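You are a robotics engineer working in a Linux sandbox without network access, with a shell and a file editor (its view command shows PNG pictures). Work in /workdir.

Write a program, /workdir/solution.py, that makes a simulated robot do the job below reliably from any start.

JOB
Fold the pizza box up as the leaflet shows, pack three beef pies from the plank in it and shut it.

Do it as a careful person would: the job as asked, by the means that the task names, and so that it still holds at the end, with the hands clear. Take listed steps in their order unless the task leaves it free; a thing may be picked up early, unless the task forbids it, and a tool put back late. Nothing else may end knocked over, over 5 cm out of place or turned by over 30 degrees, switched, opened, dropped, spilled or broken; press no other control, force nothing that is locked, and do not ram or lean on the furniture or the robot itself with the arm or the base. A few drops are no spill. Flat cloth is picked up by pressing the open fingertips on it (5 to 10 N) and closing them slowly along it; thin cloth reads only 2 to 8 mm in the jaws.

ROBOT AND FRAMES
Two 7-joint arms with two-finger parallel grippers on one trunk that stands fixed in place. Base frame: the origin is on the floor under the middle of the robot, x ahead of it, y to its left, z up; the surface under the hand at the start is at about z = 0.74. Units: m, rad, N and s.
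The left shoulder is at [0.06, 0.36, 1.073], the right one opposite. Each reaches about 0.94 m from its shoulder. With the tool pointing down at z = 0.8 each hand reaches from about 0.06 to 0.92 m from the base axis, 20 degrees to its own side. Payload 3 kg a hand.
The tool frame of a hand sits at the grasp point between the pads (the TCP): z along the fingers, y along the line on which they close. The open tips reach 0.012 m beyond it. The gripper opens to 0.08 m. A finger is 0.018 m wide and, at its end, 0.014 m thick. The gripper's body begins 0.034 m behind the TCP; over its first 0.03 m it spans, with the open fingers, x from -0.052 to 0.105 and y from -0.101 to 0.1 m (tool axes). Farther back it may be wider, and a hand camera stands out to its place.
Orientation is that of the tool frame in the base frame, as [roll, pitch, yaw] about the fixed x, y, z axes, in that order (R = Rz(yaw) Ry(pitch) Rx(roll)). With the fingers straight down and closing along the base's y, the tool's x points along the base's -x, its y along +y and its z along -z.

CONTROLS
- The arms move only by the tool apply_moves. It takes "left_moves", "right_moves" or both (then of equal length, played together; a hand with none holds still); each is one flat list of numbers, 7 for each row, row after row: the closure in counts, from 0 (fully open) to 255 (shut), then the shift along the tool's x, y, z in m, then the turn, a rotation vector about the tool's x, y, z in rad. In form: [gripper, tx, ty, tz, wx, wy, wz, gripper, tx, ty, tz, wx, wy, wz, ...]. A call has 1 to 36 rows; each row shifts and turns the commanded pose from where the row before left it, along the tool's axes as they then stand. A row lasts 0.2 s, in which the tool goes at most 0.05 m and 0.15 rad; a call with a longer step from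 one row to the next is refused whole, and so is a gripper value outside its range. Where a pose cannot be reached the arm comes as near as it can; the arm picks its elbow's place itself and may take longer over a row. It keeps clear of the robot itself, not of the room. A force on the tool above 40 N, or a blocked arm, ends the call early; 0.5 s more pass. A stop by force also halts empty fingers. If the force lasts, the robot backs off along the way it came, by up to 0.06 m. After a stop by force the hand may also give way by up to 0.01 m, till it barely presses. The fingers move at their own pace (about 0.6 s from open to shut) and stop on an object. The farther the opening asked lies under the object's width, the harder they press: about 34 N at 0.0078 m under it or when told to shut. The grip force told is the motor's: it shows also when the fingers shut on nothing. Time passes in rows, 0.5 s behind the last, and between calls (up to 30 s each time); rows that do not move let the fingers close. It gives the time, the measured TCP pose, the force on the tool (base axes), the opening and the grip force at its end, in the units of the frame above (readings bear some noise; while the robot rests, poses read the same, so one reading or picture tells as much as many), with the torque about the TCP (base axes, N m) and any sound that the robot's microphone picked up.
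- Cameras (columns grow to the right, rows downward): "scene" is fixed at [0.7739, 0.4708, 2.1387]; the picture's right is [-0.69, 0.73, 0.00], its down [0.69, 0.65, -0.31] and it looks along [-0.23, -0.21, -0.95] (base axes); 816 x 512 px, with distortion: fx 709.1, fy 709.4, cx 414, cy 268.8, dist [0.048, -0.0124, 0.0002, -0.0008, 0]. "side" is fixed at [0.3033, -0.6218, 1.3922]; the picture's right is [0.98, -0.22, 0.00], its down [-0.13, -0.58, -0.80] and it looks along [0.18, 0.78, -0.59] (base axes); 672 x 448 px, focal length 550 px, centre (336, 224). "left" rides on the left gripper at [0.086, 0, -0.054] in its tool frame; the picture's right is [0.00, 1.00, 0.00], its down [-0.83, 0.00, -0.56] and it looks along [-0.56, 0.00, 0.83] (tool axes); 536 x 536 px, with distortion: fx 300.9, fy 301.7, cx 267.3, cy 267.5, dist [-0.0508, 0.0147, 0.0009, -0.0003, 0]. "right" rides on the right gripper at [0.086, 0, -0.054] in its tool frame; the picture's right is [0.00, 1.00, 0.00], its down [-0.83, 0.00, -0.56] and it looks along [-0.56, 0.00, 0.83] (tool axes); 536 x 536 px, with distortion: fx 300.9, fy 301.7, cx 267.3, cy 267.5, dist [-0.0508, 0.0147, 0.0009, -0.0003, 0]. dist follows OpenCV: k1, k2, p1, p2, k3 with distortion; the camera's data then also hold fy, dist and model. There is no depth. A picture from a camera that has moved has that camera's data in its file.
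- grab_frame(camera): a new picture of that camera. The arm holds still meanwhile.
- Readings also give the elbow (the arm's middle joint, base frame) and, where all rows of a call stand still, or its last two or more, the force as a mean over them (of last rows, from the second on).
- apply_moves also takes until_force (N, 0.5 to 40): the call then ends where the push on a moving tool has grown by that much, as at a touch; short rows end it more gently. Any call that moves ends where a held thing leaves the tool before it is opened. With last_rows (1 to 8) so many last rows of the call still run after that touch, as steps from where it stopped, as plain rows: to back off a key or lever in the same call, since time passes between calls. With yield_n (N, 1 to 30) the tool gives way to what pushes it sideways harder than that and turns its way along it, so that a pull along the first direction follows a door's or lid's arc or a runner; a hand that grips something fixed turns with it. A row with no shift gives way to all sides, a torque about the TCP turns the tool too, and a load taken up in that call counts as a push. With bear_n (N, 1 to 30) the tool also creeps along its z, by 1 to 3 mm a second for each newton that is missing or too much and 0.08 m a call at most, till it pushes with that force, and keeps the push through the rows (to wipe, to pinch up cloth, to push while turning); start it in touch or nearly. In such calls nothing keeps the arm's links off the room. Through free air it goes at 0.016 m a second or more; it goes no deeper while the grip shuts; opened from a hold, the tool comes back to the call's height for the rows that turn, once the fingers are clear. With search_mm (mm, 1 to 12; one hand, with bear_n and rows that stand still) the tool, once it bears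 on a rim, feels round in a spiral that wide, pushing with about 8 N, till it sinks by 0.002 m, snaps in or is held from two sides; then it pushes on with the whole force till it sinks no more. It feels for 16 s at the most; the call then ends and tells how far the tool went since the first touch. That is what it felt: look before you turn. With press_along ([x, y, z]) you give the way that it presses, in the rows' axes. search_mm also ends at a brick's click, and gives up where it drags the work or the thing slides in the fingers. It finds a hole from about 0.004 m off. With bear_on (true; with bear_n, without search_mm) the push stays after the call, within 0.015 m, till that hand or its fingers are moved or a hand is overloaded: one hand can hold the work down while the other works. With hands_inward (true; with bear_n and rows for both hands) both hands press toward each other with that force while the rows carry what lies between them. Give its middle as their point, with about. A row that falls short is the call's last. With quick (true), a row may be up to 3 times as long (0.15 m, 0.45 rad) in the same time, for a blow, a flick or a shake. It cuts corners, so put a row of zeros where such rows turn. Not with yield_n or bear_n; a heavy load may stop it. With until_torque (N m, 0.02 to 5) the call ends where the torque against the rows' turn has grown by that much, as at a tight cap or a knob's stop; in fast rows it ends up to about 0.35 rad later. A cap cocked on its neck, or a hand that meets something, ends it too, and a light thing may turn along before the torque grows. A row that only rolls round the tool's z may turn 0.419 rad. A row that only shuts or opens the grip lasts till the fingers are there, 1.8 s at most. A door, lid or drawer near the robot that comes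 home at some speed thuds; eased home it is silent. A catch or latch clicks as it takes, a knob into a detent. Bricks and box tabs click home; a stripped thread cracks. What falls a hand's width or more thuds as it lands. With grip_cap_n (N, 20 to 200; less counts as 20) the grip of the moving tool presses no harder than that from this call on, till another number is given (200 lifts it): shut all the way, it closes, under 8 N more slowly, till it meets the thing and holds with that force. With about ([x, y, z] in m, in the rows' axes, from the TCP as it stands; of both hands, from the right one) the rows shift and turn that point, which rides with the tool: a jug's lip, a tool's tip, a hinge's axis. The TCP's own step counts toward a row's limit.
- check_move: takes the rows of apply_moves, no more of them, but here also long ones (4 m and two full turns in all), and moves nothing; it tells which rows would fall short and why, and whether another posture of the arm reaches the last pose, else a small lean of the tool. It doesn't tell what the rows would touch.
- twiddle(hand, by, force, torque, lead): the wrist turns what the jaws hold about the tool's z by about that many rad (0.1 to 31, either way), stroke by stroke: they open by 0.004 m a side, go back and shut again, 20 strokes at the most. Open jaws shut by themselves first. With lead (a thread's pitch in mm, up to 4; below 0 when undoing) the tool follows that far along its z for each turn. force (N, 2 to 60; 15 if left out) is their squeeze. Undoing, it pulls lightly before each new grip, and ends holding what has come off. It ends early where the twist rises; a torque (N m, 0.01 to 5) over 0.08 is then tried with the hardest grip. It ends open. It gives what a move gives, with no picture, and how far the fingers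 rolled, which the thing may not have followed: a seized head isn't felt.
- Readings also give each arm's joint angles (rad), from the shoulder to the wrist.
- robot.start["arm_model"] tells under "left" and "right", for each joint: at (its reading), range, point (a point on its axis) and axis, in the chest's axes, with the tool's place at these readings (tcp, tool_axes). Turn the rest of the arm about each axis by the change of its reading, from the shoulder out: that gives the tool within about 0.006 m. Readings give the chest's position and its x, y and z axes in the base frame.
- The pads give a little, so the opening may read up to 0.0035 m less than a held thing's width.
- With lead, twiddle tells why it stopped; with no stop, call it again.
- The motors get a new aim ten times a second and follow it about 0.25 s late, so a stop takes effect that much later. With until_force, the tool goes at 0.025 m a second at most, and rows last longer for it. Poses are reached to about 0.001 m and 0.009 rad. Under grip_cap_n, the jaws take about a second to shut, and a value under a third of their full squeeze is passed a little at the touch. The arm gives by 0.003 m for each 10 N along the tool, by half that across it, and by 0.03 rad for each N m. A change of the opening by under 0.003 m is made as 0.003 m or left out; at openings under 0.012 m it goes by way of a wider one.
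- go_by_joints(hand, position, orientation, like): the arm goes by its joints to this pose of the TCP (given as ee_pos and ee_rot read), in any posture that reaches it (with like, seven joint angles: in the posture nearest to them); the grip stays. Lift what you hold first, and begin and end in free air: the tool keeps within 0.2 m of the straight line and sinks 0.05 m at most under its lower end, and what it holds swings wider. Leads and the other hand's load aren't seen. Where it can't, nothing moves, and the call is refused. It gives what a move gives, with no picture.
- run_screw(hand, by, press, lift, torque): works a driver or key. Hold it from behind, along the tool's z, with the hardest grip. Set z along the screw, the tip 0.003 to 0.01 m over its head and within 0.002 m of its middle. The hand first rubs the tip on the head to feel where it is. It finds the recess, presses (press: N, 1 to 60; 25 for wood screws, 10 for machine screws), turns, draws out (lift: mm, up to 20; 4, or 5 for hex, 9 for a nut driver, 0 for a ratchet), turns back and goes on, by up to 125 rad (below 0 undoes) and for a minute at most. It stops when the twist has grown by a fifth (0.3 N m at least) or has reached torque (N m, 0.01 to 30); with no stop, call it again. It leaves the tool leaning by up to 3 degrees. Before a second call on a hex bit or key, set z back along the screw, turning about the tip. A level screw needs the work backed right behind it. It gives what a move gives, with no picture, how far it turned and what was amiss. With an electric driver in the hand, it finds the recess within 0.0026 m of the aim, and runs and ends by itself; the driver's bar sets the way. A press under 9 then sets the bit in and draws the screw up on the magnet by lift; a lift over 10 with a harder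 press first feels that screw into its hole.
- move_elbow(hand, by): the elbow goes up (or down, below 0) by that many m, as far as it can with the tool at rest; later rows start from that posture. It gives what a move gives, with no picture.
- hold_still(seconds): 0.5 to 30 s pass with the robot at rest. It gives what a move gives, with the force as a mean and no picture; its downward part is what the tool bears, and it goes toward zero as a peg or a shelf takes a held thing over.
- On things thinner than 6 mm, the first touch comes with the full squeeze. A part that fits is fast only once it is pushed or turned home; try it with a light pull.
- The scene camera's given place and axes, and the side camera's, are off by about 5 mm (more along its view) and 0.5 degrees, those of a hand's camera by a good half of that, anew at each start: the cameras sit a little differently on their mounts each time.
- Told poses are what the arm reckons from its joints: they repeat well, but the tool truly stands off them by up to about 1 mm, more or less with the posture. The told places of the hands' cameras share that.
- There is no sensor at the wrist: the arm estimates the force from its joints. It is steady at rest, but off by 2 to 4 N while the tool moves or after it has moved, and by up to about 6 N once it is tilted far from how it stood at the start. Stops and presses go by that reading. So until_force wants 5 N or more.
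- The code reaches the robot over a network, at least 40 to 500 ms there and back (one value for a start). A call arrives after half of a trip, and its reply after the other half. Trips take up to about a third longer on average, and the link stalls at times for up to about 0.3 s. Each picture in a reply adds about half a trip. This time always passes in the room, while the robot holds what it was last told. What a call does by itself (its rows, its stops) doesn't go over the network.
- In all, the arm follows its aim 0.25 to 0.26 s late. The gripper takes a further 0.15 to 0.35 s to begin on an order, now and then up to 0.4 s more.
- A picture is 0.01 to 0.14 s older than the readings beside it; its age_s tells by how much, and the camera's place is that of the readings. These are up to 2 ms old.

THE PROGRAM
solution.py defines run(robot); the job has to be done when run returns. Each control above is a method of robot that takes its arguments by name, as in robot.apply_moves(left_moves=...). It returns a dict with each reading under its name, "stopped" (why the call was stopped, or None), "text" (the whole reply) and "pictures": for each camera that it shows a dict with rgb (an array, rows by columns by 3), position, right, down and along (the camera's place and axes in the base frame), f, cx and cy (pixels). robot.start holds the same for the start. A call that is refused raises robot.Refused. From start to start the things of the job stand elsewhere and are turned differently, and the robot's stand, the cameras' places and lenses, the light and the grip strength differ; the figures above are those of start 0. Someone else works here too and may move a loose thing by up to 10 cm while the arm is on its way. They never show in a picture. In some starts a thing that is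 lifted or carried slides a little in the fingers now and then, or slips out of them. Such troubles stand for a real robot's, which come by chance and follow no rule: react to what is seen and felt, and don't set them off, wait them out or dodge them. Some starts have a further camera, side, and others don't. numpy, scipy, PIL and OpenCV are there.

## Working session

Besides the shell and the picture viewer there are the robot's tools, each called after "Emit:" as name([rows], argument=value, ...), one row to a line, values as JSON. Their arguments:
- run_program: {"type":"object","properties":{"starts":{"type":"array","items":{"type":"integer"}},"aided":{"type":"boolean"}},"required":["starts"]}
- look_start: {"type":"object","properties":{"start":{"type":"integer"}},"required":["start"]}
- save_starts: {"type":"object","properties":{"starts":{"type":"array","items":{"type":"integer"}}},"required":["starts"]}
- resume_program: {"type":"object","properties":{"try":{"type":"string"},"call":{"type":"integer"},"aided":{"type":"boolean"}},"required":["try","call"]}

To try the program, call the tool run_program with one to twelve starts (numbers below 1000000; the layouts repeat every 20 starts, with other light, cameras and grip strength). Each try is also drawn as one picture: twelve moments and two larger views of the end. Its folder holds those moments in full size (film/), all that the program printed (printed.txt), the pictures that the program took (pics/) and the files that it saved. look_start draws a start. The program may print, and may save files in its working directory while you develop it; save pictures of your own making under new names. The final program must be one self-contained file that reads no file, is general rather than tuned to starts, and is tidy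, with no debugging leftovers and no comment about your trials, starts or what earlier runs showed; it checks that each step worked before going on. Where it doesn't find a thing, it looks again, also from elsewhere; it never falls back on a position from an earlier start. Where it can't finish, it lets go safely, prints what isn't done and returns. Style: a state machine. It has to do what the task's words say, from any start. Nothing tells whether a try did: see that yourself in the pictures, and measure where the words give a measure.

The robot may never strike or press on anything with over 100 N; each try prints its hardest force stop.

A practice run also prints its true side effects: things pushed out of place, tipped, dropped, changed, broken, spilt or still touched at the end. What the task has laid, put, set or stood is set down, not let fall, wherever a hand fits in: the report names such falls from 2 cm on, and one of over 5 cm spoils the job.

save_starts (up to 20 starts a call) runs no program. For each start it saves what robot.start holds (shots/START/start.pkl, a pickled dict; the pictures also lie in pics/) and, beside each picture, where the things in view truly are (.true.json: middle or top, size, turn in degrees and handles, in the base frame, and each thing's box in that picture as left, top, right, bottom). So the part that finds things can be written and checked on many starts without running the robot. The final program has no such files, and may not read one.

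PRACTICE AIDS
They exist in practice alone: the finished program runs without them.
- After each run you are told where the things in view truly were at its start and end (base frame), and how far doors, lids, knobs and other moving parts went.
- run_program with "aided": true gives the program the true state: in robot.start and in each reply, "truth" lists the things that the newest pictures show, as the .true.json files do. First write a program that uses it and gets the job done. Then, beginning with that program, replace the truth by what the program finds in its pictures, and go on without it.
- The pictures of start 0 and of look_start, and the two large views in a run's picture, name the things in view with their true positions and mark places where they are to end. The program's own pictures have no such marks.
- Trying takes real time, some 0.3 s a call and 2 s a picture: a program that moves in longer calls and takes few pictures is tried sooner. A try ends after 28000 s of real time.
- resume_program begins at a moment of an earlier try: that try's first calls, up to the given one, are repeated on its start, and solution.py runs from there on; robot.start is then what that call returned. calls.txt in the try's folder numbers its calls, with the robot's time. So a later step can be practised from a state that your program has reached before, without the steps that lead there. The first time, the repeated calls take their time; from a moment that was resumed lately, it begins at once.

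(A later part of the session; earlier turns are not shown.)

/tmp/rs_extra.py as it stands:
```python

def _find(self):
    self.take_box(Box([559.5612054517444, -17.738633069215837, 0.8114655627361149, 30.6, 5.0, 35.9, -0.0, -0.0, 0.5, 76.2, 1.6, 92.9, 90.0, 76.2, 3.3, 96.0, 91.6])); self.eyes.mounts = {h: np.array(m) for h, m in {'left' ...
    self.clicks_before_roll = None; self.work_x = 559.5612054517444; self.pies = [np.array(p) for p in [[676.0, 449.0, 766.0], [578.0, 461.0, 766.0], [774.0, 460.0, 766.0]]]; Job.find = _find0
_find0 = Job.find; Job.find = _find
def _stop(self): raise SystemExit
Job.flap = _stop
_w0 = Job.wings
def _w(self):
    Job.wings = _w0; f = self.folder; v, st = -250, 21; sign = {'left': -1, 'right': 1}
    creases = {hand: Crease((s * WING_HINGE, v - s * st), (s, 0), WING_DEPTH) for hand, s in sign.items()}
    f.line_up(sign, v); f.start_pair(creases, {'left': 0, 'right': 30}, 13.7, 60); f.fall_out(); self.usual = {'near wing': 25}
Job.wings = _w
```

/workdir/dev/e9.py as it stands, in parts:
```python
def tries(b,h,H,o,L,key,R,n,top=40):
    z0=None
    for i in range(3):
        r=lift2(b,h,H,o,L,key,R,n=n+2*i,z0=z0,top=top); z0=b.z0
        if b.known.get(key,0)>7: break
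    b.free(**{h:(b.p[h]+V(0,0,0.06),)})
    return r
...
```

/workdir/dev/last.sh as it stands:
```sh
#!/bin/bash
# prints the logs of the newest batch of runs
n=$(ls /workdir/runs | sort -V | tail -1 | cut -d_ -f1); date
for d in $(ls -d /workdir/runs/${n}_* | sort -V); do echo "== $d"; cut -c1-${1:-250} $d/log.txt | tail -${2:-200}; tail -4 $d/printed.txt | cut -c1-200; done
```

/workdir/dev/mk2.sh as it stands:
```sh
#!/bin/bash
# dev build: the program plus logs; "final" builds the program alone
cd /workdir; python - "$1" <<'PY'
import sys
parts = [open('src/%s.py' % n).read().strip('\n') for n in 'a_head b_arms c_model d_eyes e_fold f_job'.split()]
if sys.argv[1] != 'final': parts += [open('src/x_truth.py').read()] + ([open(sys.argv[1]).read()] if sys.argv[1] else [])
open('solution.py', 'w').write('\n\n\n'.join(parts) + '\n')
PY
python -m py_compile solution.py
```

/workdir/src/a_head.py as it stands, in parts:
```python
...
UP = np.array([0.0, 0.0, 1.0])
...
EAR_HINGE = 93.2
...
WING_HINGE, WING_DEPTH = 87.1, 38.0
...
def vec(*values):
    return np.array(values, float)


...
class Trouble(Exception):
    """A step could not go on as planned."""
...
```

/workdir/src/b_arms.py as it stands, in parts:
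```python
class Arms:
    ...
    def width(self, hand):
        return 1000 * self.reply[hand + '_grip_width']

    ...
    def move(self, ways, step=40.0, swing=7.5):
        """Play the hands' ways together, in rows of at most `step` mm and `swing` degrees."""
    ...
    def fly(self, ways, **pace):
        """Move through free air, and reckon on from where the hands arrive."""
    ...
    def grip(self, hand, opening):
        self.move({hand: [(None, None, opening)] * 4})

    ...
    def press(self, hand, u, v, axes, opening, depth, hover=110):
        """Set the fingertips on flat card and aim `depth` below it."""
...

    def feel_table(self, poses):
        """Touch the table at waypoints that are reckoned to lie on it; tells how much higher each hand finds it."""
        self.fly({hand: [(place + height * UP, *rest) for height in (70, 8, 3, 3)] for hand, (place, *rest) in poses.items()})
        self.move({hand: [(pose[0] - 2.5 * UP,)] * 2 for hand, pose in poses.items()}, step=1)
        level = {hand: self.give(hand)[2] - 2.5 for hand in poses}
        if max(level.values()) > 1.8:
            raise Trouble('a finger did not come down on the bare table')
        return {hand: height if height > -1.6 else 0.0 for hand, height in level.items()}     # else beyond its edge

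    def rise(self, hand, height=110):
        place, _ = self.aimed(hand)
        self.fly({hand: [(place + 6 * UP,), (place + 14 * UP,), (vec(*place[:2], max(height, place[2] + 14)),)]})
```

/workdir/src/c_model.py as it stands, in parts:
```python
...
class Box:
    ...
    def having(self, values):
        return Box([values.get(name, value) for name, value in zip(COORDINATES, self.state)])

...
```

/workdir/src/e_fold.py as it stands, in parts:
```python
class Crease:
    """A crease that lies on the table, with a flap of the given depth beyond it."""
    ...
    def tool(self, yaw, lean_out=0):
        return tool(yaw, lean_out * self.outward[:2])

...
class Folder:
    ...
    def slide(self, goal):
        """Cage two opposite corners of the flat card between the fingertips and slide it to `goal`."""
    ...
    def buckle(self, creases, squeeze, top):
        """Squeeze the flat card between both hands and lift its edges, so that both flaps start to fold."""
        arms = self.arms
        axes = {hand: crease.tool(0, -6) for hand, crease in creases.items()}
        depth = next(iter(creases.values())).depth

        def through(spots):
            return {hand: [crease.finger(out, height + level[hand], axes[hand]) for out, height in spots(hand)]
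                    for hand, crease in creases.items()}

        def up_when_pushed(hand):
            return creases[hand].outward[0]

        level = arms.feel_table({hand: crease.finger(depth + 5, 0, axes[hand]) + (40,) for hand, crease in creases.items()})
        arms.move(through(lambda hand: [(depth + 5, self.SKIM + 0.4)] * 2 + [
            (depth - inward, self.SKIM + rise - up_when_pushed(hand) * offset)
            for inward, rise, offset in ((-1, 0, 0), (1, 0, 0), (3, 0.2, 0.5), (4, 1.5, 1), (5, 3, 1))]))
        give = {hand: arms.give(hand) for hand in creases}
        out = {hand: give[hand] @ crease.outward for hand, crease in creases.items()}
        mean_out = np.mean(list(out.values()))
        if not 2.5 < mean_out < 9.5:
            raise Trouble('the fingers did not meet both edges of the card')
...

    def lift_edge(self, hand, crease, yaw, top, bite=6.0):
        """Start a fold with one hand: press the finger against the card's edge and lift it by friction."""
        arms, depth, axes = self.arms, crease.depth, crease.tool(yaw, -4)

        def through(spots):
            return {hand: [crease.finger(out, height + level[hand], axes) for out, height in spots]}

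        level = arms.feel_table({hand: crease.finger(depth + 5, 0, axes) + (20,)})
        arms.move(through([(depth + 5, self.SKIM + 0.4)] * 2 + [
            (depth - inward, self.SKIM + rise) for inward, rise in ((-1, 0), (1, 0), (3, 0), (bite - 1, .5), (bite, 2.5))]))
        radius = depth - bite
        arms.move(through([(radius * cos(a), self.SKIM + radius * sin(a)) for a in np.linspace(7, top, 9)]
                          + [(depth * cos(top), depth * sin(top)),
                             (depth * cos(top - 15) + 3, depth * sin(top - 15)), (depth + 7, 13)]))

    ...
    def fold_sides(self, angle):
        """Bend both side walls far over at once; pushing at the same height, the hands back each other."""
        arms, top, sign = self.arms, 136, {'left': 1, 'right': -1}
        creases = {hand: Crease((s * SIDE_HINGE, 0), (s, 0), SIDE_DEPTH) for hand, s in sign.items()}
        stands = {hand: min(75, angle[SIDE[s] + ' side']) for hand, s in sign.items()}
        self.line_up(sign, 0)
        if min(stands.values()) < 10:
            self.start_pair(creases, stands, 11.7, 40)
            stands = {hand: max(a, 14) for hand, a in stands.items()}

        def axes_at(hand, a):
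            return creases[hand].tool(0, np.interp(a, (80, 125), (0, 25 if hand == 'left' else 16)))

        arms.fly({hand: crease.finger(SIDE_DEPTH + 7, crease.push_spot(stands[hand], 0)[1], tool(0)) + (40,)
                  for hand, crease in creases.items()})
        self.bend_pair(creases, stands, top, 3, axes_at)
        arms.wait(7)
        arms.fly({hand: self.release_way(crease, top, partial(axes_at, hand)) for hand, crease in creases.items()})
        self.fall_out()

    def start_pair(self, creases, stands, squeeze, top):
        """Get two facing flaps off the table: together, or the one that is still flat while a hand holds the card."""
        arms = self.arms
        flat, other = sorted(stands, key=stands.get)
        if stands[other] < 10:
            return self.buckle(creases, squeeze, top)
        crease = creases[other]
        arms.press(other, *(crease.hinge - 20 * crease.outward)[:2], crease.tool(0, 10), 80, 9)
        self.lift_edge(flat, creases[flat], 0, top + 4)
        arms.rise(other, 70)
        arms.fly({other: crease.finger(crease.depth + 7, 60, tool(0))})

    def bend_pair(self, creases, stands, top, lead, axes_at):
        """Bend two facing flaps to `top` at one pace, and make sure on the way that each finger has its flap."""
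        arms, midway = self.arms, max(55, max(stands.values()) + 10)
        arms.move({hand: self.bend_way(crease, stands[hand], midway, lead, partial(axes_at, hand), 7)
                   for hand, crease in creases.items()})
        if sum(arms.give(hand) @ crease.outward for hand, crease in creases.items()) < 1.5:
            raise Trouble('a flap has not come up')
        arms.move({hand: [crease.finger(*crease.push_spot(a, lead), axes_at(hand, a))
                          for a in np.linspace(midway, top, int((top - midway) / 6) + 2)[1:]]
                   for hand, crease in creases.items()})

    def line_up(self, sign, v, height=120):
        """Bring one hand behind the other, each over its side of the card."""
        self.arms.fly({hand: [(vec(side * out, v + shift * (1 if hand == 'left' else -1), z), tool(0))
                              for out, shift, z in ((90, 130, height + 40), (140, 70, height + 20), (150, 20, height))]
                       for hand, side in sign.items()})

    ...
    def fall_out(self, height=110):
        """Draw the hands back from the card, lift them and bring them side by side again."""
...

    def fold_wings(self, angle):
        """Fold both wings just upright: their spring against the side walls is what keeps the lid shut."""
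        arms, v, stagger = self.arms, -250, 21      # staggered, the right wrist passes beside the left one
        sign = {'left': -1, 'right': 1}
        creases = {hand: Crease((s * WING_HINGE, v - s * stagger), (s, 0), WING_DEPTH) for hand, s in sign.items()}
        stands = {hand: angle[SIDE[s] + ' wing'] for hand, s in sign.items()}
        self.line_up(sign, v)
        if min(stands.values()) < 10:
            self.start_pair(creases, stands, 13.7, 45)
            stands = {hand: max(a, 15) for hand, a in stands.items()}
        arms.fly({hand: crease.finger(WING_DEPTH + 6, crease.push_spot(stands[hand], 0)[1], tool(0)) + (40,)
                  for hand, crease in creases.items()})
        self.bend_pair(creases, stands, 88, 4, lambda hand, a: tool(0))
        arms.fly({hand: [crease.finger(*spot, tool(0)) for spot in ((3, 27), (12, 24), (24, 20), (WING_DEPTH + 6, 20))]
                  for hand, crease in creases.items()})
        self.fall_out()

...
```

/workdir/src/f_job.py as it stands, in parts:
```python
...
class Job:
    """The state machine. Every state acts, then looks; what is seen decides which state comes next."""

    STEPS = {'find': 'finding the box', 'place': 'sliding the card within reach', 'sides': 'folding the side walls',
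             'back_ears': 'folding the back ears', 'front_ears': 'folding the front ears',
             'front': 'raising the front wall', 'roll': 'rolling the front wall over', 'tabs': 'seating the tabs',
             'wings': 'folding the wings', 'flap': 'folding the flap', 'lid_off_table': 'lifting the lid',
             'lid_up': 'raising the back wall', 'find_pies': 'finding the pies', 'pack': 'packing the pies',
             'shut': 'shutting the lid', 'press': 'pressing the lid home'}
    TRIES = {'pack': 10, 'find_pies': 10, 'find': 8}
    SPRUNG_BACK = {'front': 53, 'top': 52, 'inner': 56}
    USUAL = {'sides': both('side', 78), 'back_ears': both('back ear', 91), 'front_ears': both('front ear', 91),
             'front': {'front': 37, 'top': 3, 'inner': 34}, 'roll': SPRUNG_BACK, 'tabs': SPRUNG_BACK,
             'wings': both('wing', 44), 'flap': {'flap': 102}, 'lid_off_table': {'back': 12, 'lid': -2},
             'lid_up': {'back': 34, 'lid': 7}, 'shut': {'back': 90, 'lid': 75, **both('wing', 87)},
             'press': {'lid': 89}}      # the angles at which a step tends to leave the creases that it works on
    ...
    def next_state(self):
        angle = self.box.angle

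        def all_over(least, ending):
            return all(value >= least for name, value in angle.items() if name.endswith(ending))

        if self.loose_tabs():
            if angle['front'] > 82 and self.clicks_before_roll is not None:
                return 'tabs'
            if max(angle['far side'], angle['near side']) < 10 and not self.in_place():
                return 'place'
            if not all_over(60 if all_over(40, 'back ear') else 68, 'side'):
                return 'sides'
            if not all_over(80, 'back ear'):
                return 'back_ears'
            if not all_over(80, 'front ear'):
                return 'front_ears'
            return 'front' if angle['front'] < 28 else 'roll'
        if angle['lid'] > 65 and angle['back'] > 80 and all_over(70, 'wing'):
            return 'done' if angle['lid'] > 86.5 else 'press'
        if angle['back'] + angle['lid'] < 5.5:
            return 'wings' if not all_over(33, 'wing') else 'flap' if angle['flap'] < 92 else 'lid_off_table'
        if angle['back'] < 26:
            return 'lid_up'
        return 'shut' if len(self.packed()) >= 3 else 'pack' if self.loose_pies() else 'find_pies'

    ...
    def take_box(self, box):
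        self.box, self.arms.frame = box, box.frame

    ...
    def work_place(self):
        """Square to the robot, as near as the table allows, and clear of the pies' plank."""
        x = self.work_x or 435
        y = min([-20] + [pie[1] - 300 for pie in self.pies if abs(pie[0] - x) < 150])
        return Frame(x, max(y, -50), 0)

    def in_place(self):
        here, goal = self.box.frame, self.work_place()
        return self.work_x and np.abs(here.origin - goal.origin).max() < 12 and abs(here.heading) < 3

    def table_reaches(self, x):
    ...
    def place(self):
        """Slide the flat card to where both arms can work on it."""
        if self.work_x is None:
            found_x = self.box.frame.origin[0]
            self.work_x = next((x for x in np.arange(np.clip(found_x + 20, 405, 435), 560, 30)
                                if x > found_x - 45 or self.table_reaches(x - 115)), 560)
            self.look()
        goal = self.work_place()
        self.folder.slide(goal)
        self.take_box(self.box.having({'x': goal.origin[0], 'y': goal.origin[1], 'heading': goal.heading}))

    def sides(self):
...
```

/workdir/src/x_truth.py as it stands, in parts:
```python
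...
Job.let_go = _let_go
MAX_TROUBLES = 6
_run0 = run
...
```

```bash
cd /workdir; python - <<'E'
def sub(f, a, b, n=1):
    s = open(f).read(); assert s.count(a) >= 1, a; open(f,'w').write(s.replace(a, b) if n == 0 else s.replace(a, b, n))
f='src/e_fold.py'
sub(f, '''        arms, v, stagger = self.arms, -250, 21      # staggered, the right wrist passes beside the left one
        sign = {'left': -1, 'right': 1}
        creases = {hand: Crease((s * WING_HINGE, v - s * stagger), (s, 0), WING_DEPTH) for hand, s in sign.items()}
''', '''        arms, v = self.arms, -245
        sign = {'left': -1, 'right': 1}
        creases = {hand: Crease((s * WING_HINGE, v), (s, 0), WING_DEPTH) for hand, s in sign.items()}
''')
sub(f, '''        axes = {hand: crease.tool(0, -6) for hand, crease in creases.items()}
        depth = next(iter(creases.values())).depth

        def through(spots):
            return {hand: [crease.finger(out, height + level[hand], axes[hand]) for out, height in spots(hand)]
                    for hand, crease in creases.items()}
''', '''        depth = next(iter(creases.values())).depth

        def finger(hand, out, height):      # leaning in puts the working edge lowest; later it would only crowd the wrists
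            return creases[hand].finger(out, height, creases[hand].tool(0, np.interp(height, (6, 20), (-3, 0))))

        def through(spots):
            return {hand: [finger(hand, out, height + level[hand]) for out, height in spots(hand)] for hand in creases}
''')
sub(f, "{hand: crease.finger(depth + 5, 0, axes[hand]) + (40,) for hand, crease in creases.items()}", "{hand: finger(hand, depth + 5, 0) + (40,) for hand in creases}")
sub(f, '''        if stands[other] < 10:
            return self.buckle(creases, squeeze, top)
        crease = creases[other]
        arms.press(other, *(crease.hinge - 20 * crease.outward)[:2], crease.tool(0, 10), 80, 9)
        self.lift_edge(flat, creases[flat], 0, top + 4)
        arms.rise(other, 70)
        arms.fly({other: crease.finger(crease.depth + 7, 60, tool(0))})
''', '''        if stands[other] < 10:
            return self.buckle(creases, squeeze, top)
        crease = creases[other]
        hold, axes = crease.hinge - 16 * crease.outward, crease.tool(0, 16)
        arms.fly({other: (hold + 85 * UP, axes, 80), flat: creases[flat].finger(crease.depth + 10, 60, tool(0))})
        arms.fly({flat: creases[flat].finger(crease.depth + 10, 15, tool(0))})
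        arms.press(other, *hold[:2], axes, 80, 9, hover=85)
        self.lift_edge(flat, creases[flat], 0, top + 4, hover=15)
        arms.rise(other, 70)
        arms.fly({other: crease.finger(crease.depth + 7, 60, tool(0, 0 * crease.outward[:2]))})
''')
sub(f, "crease.finger(crease.depth + 7, 60, tool(0, 0 * crease.outward[:2]))", "crease.finger(crease.depth + 12, 58, tool(0))")
sub(f, "def lift_edge(self, hand, crease, yaw, top, bite=6.0):", "def lift_edge(self, hand, crease, yaw, top, bite=6.0, hover=70):")
sub(f, "level = arms.feel_table({hand: crease.finger(depth + 5, 0, axes) + (20,)})", "level = arms.feel_table({hand: crease.finger(depth + 5, 0, axes) + (20,)}, hover)")
f='src/b_arms.py'
sub(f, "def feel_table(self, poses):", "def feel_table(self, poses, hover=70):")
sub(f, "for height in (70, 8, 3, 3)]", "for height in (hover, 8, 3, 3)]")
E
cat > dev/y2.py <<'E'
_w0 = Job.wings
def _w(self):
    Job.wings = _w0; f = self.folder; v = -245; sign = {'left': -1, 'right': 1}
    creases = {hand: Crease((s * WING_HINGE, v), (s, 0), WING_DEPTH) for hand, s in sign.items()}
    f.line_up(sign, v); f.start_pair(creases, {'left': 0, 'right': 30}, 13.7, 60); f.fall_out(); self.usual = {'near wing': 25}
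Job.wings = _w
def _stop(self): raise SystemExit
Job.flap = _stop
E
python dev/rs.py 078_start11 roll:1 dev/y2.py
```

```text
call 159 [559. -29.   2.  90.  80.  99.  -0.  -0.   1.  89.   2.  90.  90.  89.
   3.  90.  92.]
```

Emit:
resume_program(try="078_start11", call=159, aided=true)

```text
start 11: the program ran to its end; ended at 396 s after 39 calls; force stops 2, the hardest at 44 N; side effects: none; picture: runs/087_start11/film.png
truly, at the start (base frame, m): pizza box middle [0.67, 0.062, 0.741], turned 142.0 degrees; beef pie middle [0.676, 0.449, 0.766], turned -50.0 degrees; pizza box inside top [0.669, 0.061, 0.743], turned 142.0 degrees; beef pie middle [0.578, 0.461, 0.766], turned -10.0 degrees; beef pie middle [0.774, 0.46, 0.766], turned -90.0 degrees; pizza box back wall middle [0.597, -0.033, 0.741], turned to -0.0 degrees (shut 90.0, open 0.0); pizza box right back ear middle [0.506, 0.038, 0.741], turned to 0.0 degrees (shut 90.0, open 0.0); pizza box left back ear middle [0.688, -0.103, 0.741], turned to 0.0 degrees (shut 90.0, open 0.0); pizza box lid middle [0.526, -0.124, 0.741], turned to 0.0 degrees (shut 90.0, open 0.0); pizza box right side middle [0.579, 0.133, 0.741], turned to 0.0 degrees (shut 90.0, open 0.0); pizza box left side middle [0.762, -0.008, 0.741], turned to 0.0 degrees (shut 90.0, open 0.0); pizza box right lid wing middle [0.44, -0.062, 0.741], turned to 0.0 degrees (shut 90.0, open 0.0); pizza box left lid wing middle [0.608, -0.192, 0.741], turned to 0.0 degrees (shut 90.0, open 0.0); pizza box front wall middle [0.744, 0.158, 0.741], turned to -0.0 degrees (shut 90.0, open 0.0); pizza box right front ear middle [0.654, 0.23, 0.741], turned to -0.0 degrees (shut 90.0, open 0.0); pizza box wall top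 middle [0.761, 0.18, 0.741], turned to -0.0 degrees (shut 90.0, open 0.0)
truly, at the end (base frame, m): pizza box middle [0.569, -0.028, 0.741], turned -178.0 degrees; beef pie middle [0.676, 0.449, 0.766], turned -50.0 degrees; pizza box inside top [0.569, -0.03, 0.743], turned -178.0 degrees; beef pie middle [0.578, 0.461, 0.766], turned -10.0 degrees; beef pie middle [0.774, 0.46, 0.766], turned -90.0 degrees; pizza box wall top middle [0.566, 0.065, 0.79], turned to 80.5 degrees (shut 90.0, open 0.0); pizza box inner wall middle [0.566, 0.062, 0.767], turned to 98.5 degrees (shut 90.0, open 0.0); pizza box front wall middle [0.566, 0.069, 0.766], turned to 89.5 degrees (shut 90.0, open 0.0); pizza box left front ear middle [0.628, 0.067, 0.766], turned to 89.6 degrees (shut 90.0, open 0.0); pizza box lid middle [0.576, -0.264, 0.742], turned to -0.0 degrees (shut 90.0, open 0.0); pizza box right side middle [0.477, -0.031, 0.766], turned to 88.8 degrees (shut 90.0, open 0.0); pizza box left side middle [0.661, -0.025, 0.766], turned to 88.8 degrees (shut 90.0, open 0.0); pizza box left lid wing middle [0.677, -0.264, 0.755], turned to 45.4 degrees (shut 90.0, open 0.0); pizza box right lid wing middle [0.475, -0.271, 0.754], turned to 41.4 degrees (shut 90.0, open 0.0); pizza box back wall middle [0.573, -0.149, 0.742], turned to 0.0 degrees (shut 90.0, open 0.0); pizza box right back ear middle [0.507, -0.123, 0.766], turned to 90.8 degrees (shut 90.0, open 0.0)
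truly, parts that move: pizza box back wall turns from 90 (shut) to 0 (open) degrees: -0 at the start, -0.4 to 0.2 on the way, 0 at the end; pizza box right back ear turns from 90 (shut) to 0 (open) degrees: 0 at the start, 0 to 97.2 on the way, 90.8 at the end; pizza box left back ear turns from 90 (shut) to 0 (open) degrees: 0 at the start, 0 to 95.4 on the way, 88.8 at the end; pizza box lid turns from 90 (shut) to 0 (open) degrees: 0 at the start, -0.4 to 0.3 on the way, -0 at the end; pizza box right side turns from 90 (shut) to 0 (open) degrees: 0 at the start, 0 to 91.6 on the way, 88.8 at the end; pizza box left side turns from 90 (shut) to 0 (open) degrees: 0 at the start, 0 to 91 on the way, 88.8 at the end; pizza box right lid wing turns from 90 (shut) to 0 (open) degrees: 0 at the start, 0 to 85.3 on the way, 41.4 at the end; pizza box left lid wing turns from 90 (shut) to 0 (open) degrees: 0 at the start, 0 to 94 on the way, 45.4 at the end
While folding the wings: stopped in row 10 (right hand): the force on the tool passed its limit at 40 N (the readings are from after the stop); the commanded pose is now the measured one
```

```bash
cd /workdir; dev/last.sh 200; grep -v "view/look" runs/087*/trace.txt | cut -c1-190
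```

```text
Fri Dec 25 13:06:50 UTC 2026
== /workdir/runs/087_start11
find          t=339 box 558 -29 1.6 front=90 top=80 inner=99 fS=89 fW=2 fFe=90 fBe=90 nS=89 nFe=90 nBe=91
STOP 357 lift_edge/start_pair l[-115 -246 40] e[0 0 0] F[3 -1 -3] w20 g0 elb -18 -30 y83 
    stopped in row 10 (right hand): the force on the tool passed its limit at 40 N (the readings are from after th
  TROUBLE stopped in row 10 (right hand): the force on the tool passed its limit at 40 N (
wings         t=367 box 567 -28 1.9 
wings         t=396 box 568 -28 2.1 fW=44 nW=40
While folding the wings: stopped in row 10 (right hand): the force on the tool passed its limit at 40 N (the readings are from after the stop); the commanded pose is now the measured one
343 line_up/_w l[-149 -226 119] e[0.8 -0.7 -0.8] F[2 1 -1] w80 g0 r[150 -265 120] e[-0.3 -0.4 0.5] F[-1 1 2] w80 g0 elb 30 -22 y135 
344 start_pair/_w r[71 -244 84] e[-0.1 1.2 -0.5] F[-1 -1 2] w80 g0 l[-144 -245 73] e[0.4 0.4 0.7] F[0 1 1] w80 g0 elb 28 -29 y114 
345 start_pair/_w l[-145 -246 26] e[-0.5 -0.6 -0.6] F[2 1 -0] w80 g0 elb 32 -29 y106 
346 press/start_pair r[72 -246 20] e[0.8 -0.8 0.3] F[-1 -1 1] w80 g0 elb 32 -31 y107 
348 press/start_pair r[72 -246 17] e[0.8 -0.8 8.7] F[-8 -2 22] w80 g0 elb 32 -30 y107 
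349 feel_table/lift_edge l[-139 -244 16] e[-0.4 0.5 0.6] F[1 -0 -0] w20 g0 elb 38 -30 y107 
352 feel_table/lift_edge l[-138 -245 13] e[-0.2 -0.1 2.8] F[-1 2 4] w20 g0 elb 38 -30 y107 
354 lift_edge/start_pair l[-132 -246 14] e[-4.5 -0.9 -1.9] F[-8 0 -2] w20 g0 elb 37 -30 y107 
STOP 357 lift_edge/start_pair l[-115 -246 40] e[0 0 0] F[3 -1 -3] w20 g0 elb -18 -30 y83 
358 back_out/let_go l[-126 -245 25] e[-1.2 -0.4 -0.1] F[1 0 -0] w20 g0 r[78 -246 29] e[5.6 -0.5 8.5] F[-1 1 2] w80 g0 elb -18 -30 y80 
361 fall_out/let_go l[-76 -116 140] e[0.4 -0.1 0.5] F[1 -0 1] w20 g0 r[76 -376 140] e[-0.3 -0 -0.1] F[-0 -1 1] w80 g0 elb -32 -14 y156 
372 line_up/fold_wings l[-152 -225 120] e[-2 0.4 0.1] F[2 -1 0] w80 g0 r[150 -265 120] e[-0.2 -0.2 0 ] F[-1 0 -0] w80 g0 elb -27 -23 y106 
373 feel_table/buckle l[-139 -245 15] e[-0.6 0 -0.2] F[3 -0 -0] w40 g0 r[138 -245 16] e[-0 0.3 0.1] F[-1 -0 2] w40 g0 elb -16 -24 y80 
375 feel_table/buckle l[-139 -245 13] e[-0.9 -0.2 2.9] F[2 0 5] w40 g0 r[138 -245 13] e[-0.1 0.3 2.7] F[-3 -0 8] w40 g0 elb -16 -24 y79 
377 buckle/start_pair l[-136 -246 15] e[-7.1 -1.4 -2.5] F[-12 2 -0] w40 g0 r[134 -246 18] e[5.4 -0.7 2.3] F[13 -1 1] w40 g0 elb -14 -23 y80 
381 buckle/start_pair l[-141 -245 25] e[0.5 0.3 0.2] F[0 -1 -1] w40 g0 r[142 -245 24] e[0.2 -0.3 -0.2] F[-1 0 2] w40 g0 elb -23 -24 y79 nW=16 fW=16
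382 fold_wings/wings l[-141 -245 14] e[-0.4 -0.1 0.4] F[1 1 -1] w40 g0 r[140 -245 14] e[-0.3 0.4 -0.1] F[-1 1 2] w40 g0 elb -26 -24 y76 
384 bend_pair/fold_wings l[-120 -246 35] e[-5.2 -1.3 1.7] F[-10 3 3] w40 g0 r[120 -246 38] e[4.4 -0.7 5.1] F[9 0 7] w40 g0 elb -24 -24 y80 fW=59 nW=49
386 bend_pair/fold_wings l[-98 -246 42] e[-3.4 -1.4 1.2] F[-3 1 2] w40 g0 r[97 -245 42] e[2.2 -0.3 2.1] F[6 -0 3] w40 g0 elb -22 -10 y83 fW=94 nW=85
387 fold_wings/wings l[-141 -244 31] e[-1.2 0.8 -0.7] F[1 -1 0] w40 g0 r[140 -245 31] e[0.2 -0.5 -0.8] F[-1 1 2] w40 g0 elb -26 -10 y80 fW=45 nW=41
390 fall_out/fold_wings l[-76 -115 141] e[0 -0.7 0.6] F[0 -2 -1] w40 g0 r[76 -376 140] e[-0.1 -0.1 0.1] F[-1 -1 1] w40 g0 elb -34 -4 y153 
```

```bash
cd /workdir; python - <<'E'
def sub(f, a, b, n=1):
    s = open(f).read(); assert s.count(a) >= 1, a; open(f,'w').write(s.replace(a, b) if n == 0 else s.replace(a, b, n))
f='src/e_fold.py'; s=open(f).read()
a=s.index("    def start_pair("); b=s.index("    def bend_pair(")
open(f,'w').write(s[:a]+s[b:])
sub(f, "self.start_pair(creases, stands, 11.7, 40)", "self.buckle(creases, 11.7, 40)")
sub(f, "self.start_pair(creases, stands, 13.7, 45)", "self.buckle(creases, 13.7, 45)")
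sub(f, "def lift_edge(self, hand, crease, yaw, top, bite=6.0, hover=70):", "def lift_edge(self, hand, crease, yaw, top, bite=6.0):")
sub(f, "+ (20,)}, hover)", "+ (20,)})")
sub(f, '''    def fold_wings(self, angle):''', '''    def drag_tray(self, goal):
        """Take the tray by its double wall and slide it to `goal`."""
        arms = self.arms
        arms.fly({'left': [(vec(0, EAR_HINGE, 120), tool(0), 34), (vec(0, EAR_HINGE, 70),)]})
        arms.move({'left': (vec(0, EAR_HINGE, 36),)}, step=8)
        arms.grip('left', 4)
        if not 6 < arms.width('left') < 13:
            raise Trouble('the front wall is not between the fingers')
        arms.frame = goal
        try:
            arms.move({'left': (vec(0, EAR_HINGE, 36), tool(0))}, step=8, swing=1.5)
        finally:
            arms.grip('left', 34)
        arms.rise('left', 120)

    def fold_wings(self, angle):''')
f='src/b_arms.py'
sub(f, "def feel_table(self, poses, hover=70):", "def feel_table(self, poses):")
sub(f, "for height in (hover, 8, 3, 3)]", "for height in (70, 8, 3, 3)]")
f='src/f_job.py'
sub(f, "< 10 and not self.in_place():", "< 10 and not self.in_place(12, 3):")
sub(f, '''        if angle['back'] + angle['lid'] < 5.5:
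''', '''        if angle['back'] + angle['lid'] < 75 and self.tries['drag'] < 3 and not self.in_place(40, 10):
            return 'drag'
        if angle['back'] + angle['lid'] < 5.5:
''')
sub(f, '''    def in_place(self):
        here, goal = self.box.frame, self.work_place()
        return self.work_x and np.abs(here.origin - goal.origin).max() < 12 and abs(here.heading) < 3
''', '''    def in_place(self, shift, twist):
        here, goal = self.box.frame, self.work_place()
        return self.work_x and np.abs(here.origin - goal.origin).max() < shift and abs(here.heading) < twist
''')
sub(f, '''        goal = self.work_place()
        self.folder.slide(goal)
        self.take_box(self.box.having({'x': goal.origin[0], 'y': goal.origin[1], 'heading': goal.heading}))
''', '''        self.bring_to_work_place(self.folder.slide)

    def drag(self):
        self.bring_to_work_place(self.folder.drag_tray)

    def bring_to_work_place(self, bring):
        goal = self.work_place()
        bring(goal)
        self.take_box(self.box.having({'x': goal.origin[0], 'y': goal.origin[1], 'heading': goal.heading}))
''')
sub(f, "'tabs': 'seating the tabs',\n", "'tabs': 'seating the tabs',\n             'drag': 'sliding the tray back within reach',\n")
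E
sed -i 's/^MAX_TROUBLES = 6/MAX_TROUBLES = 5/' src/x_truth.py; dev/mk2.sh
```

```text
(no output)
```

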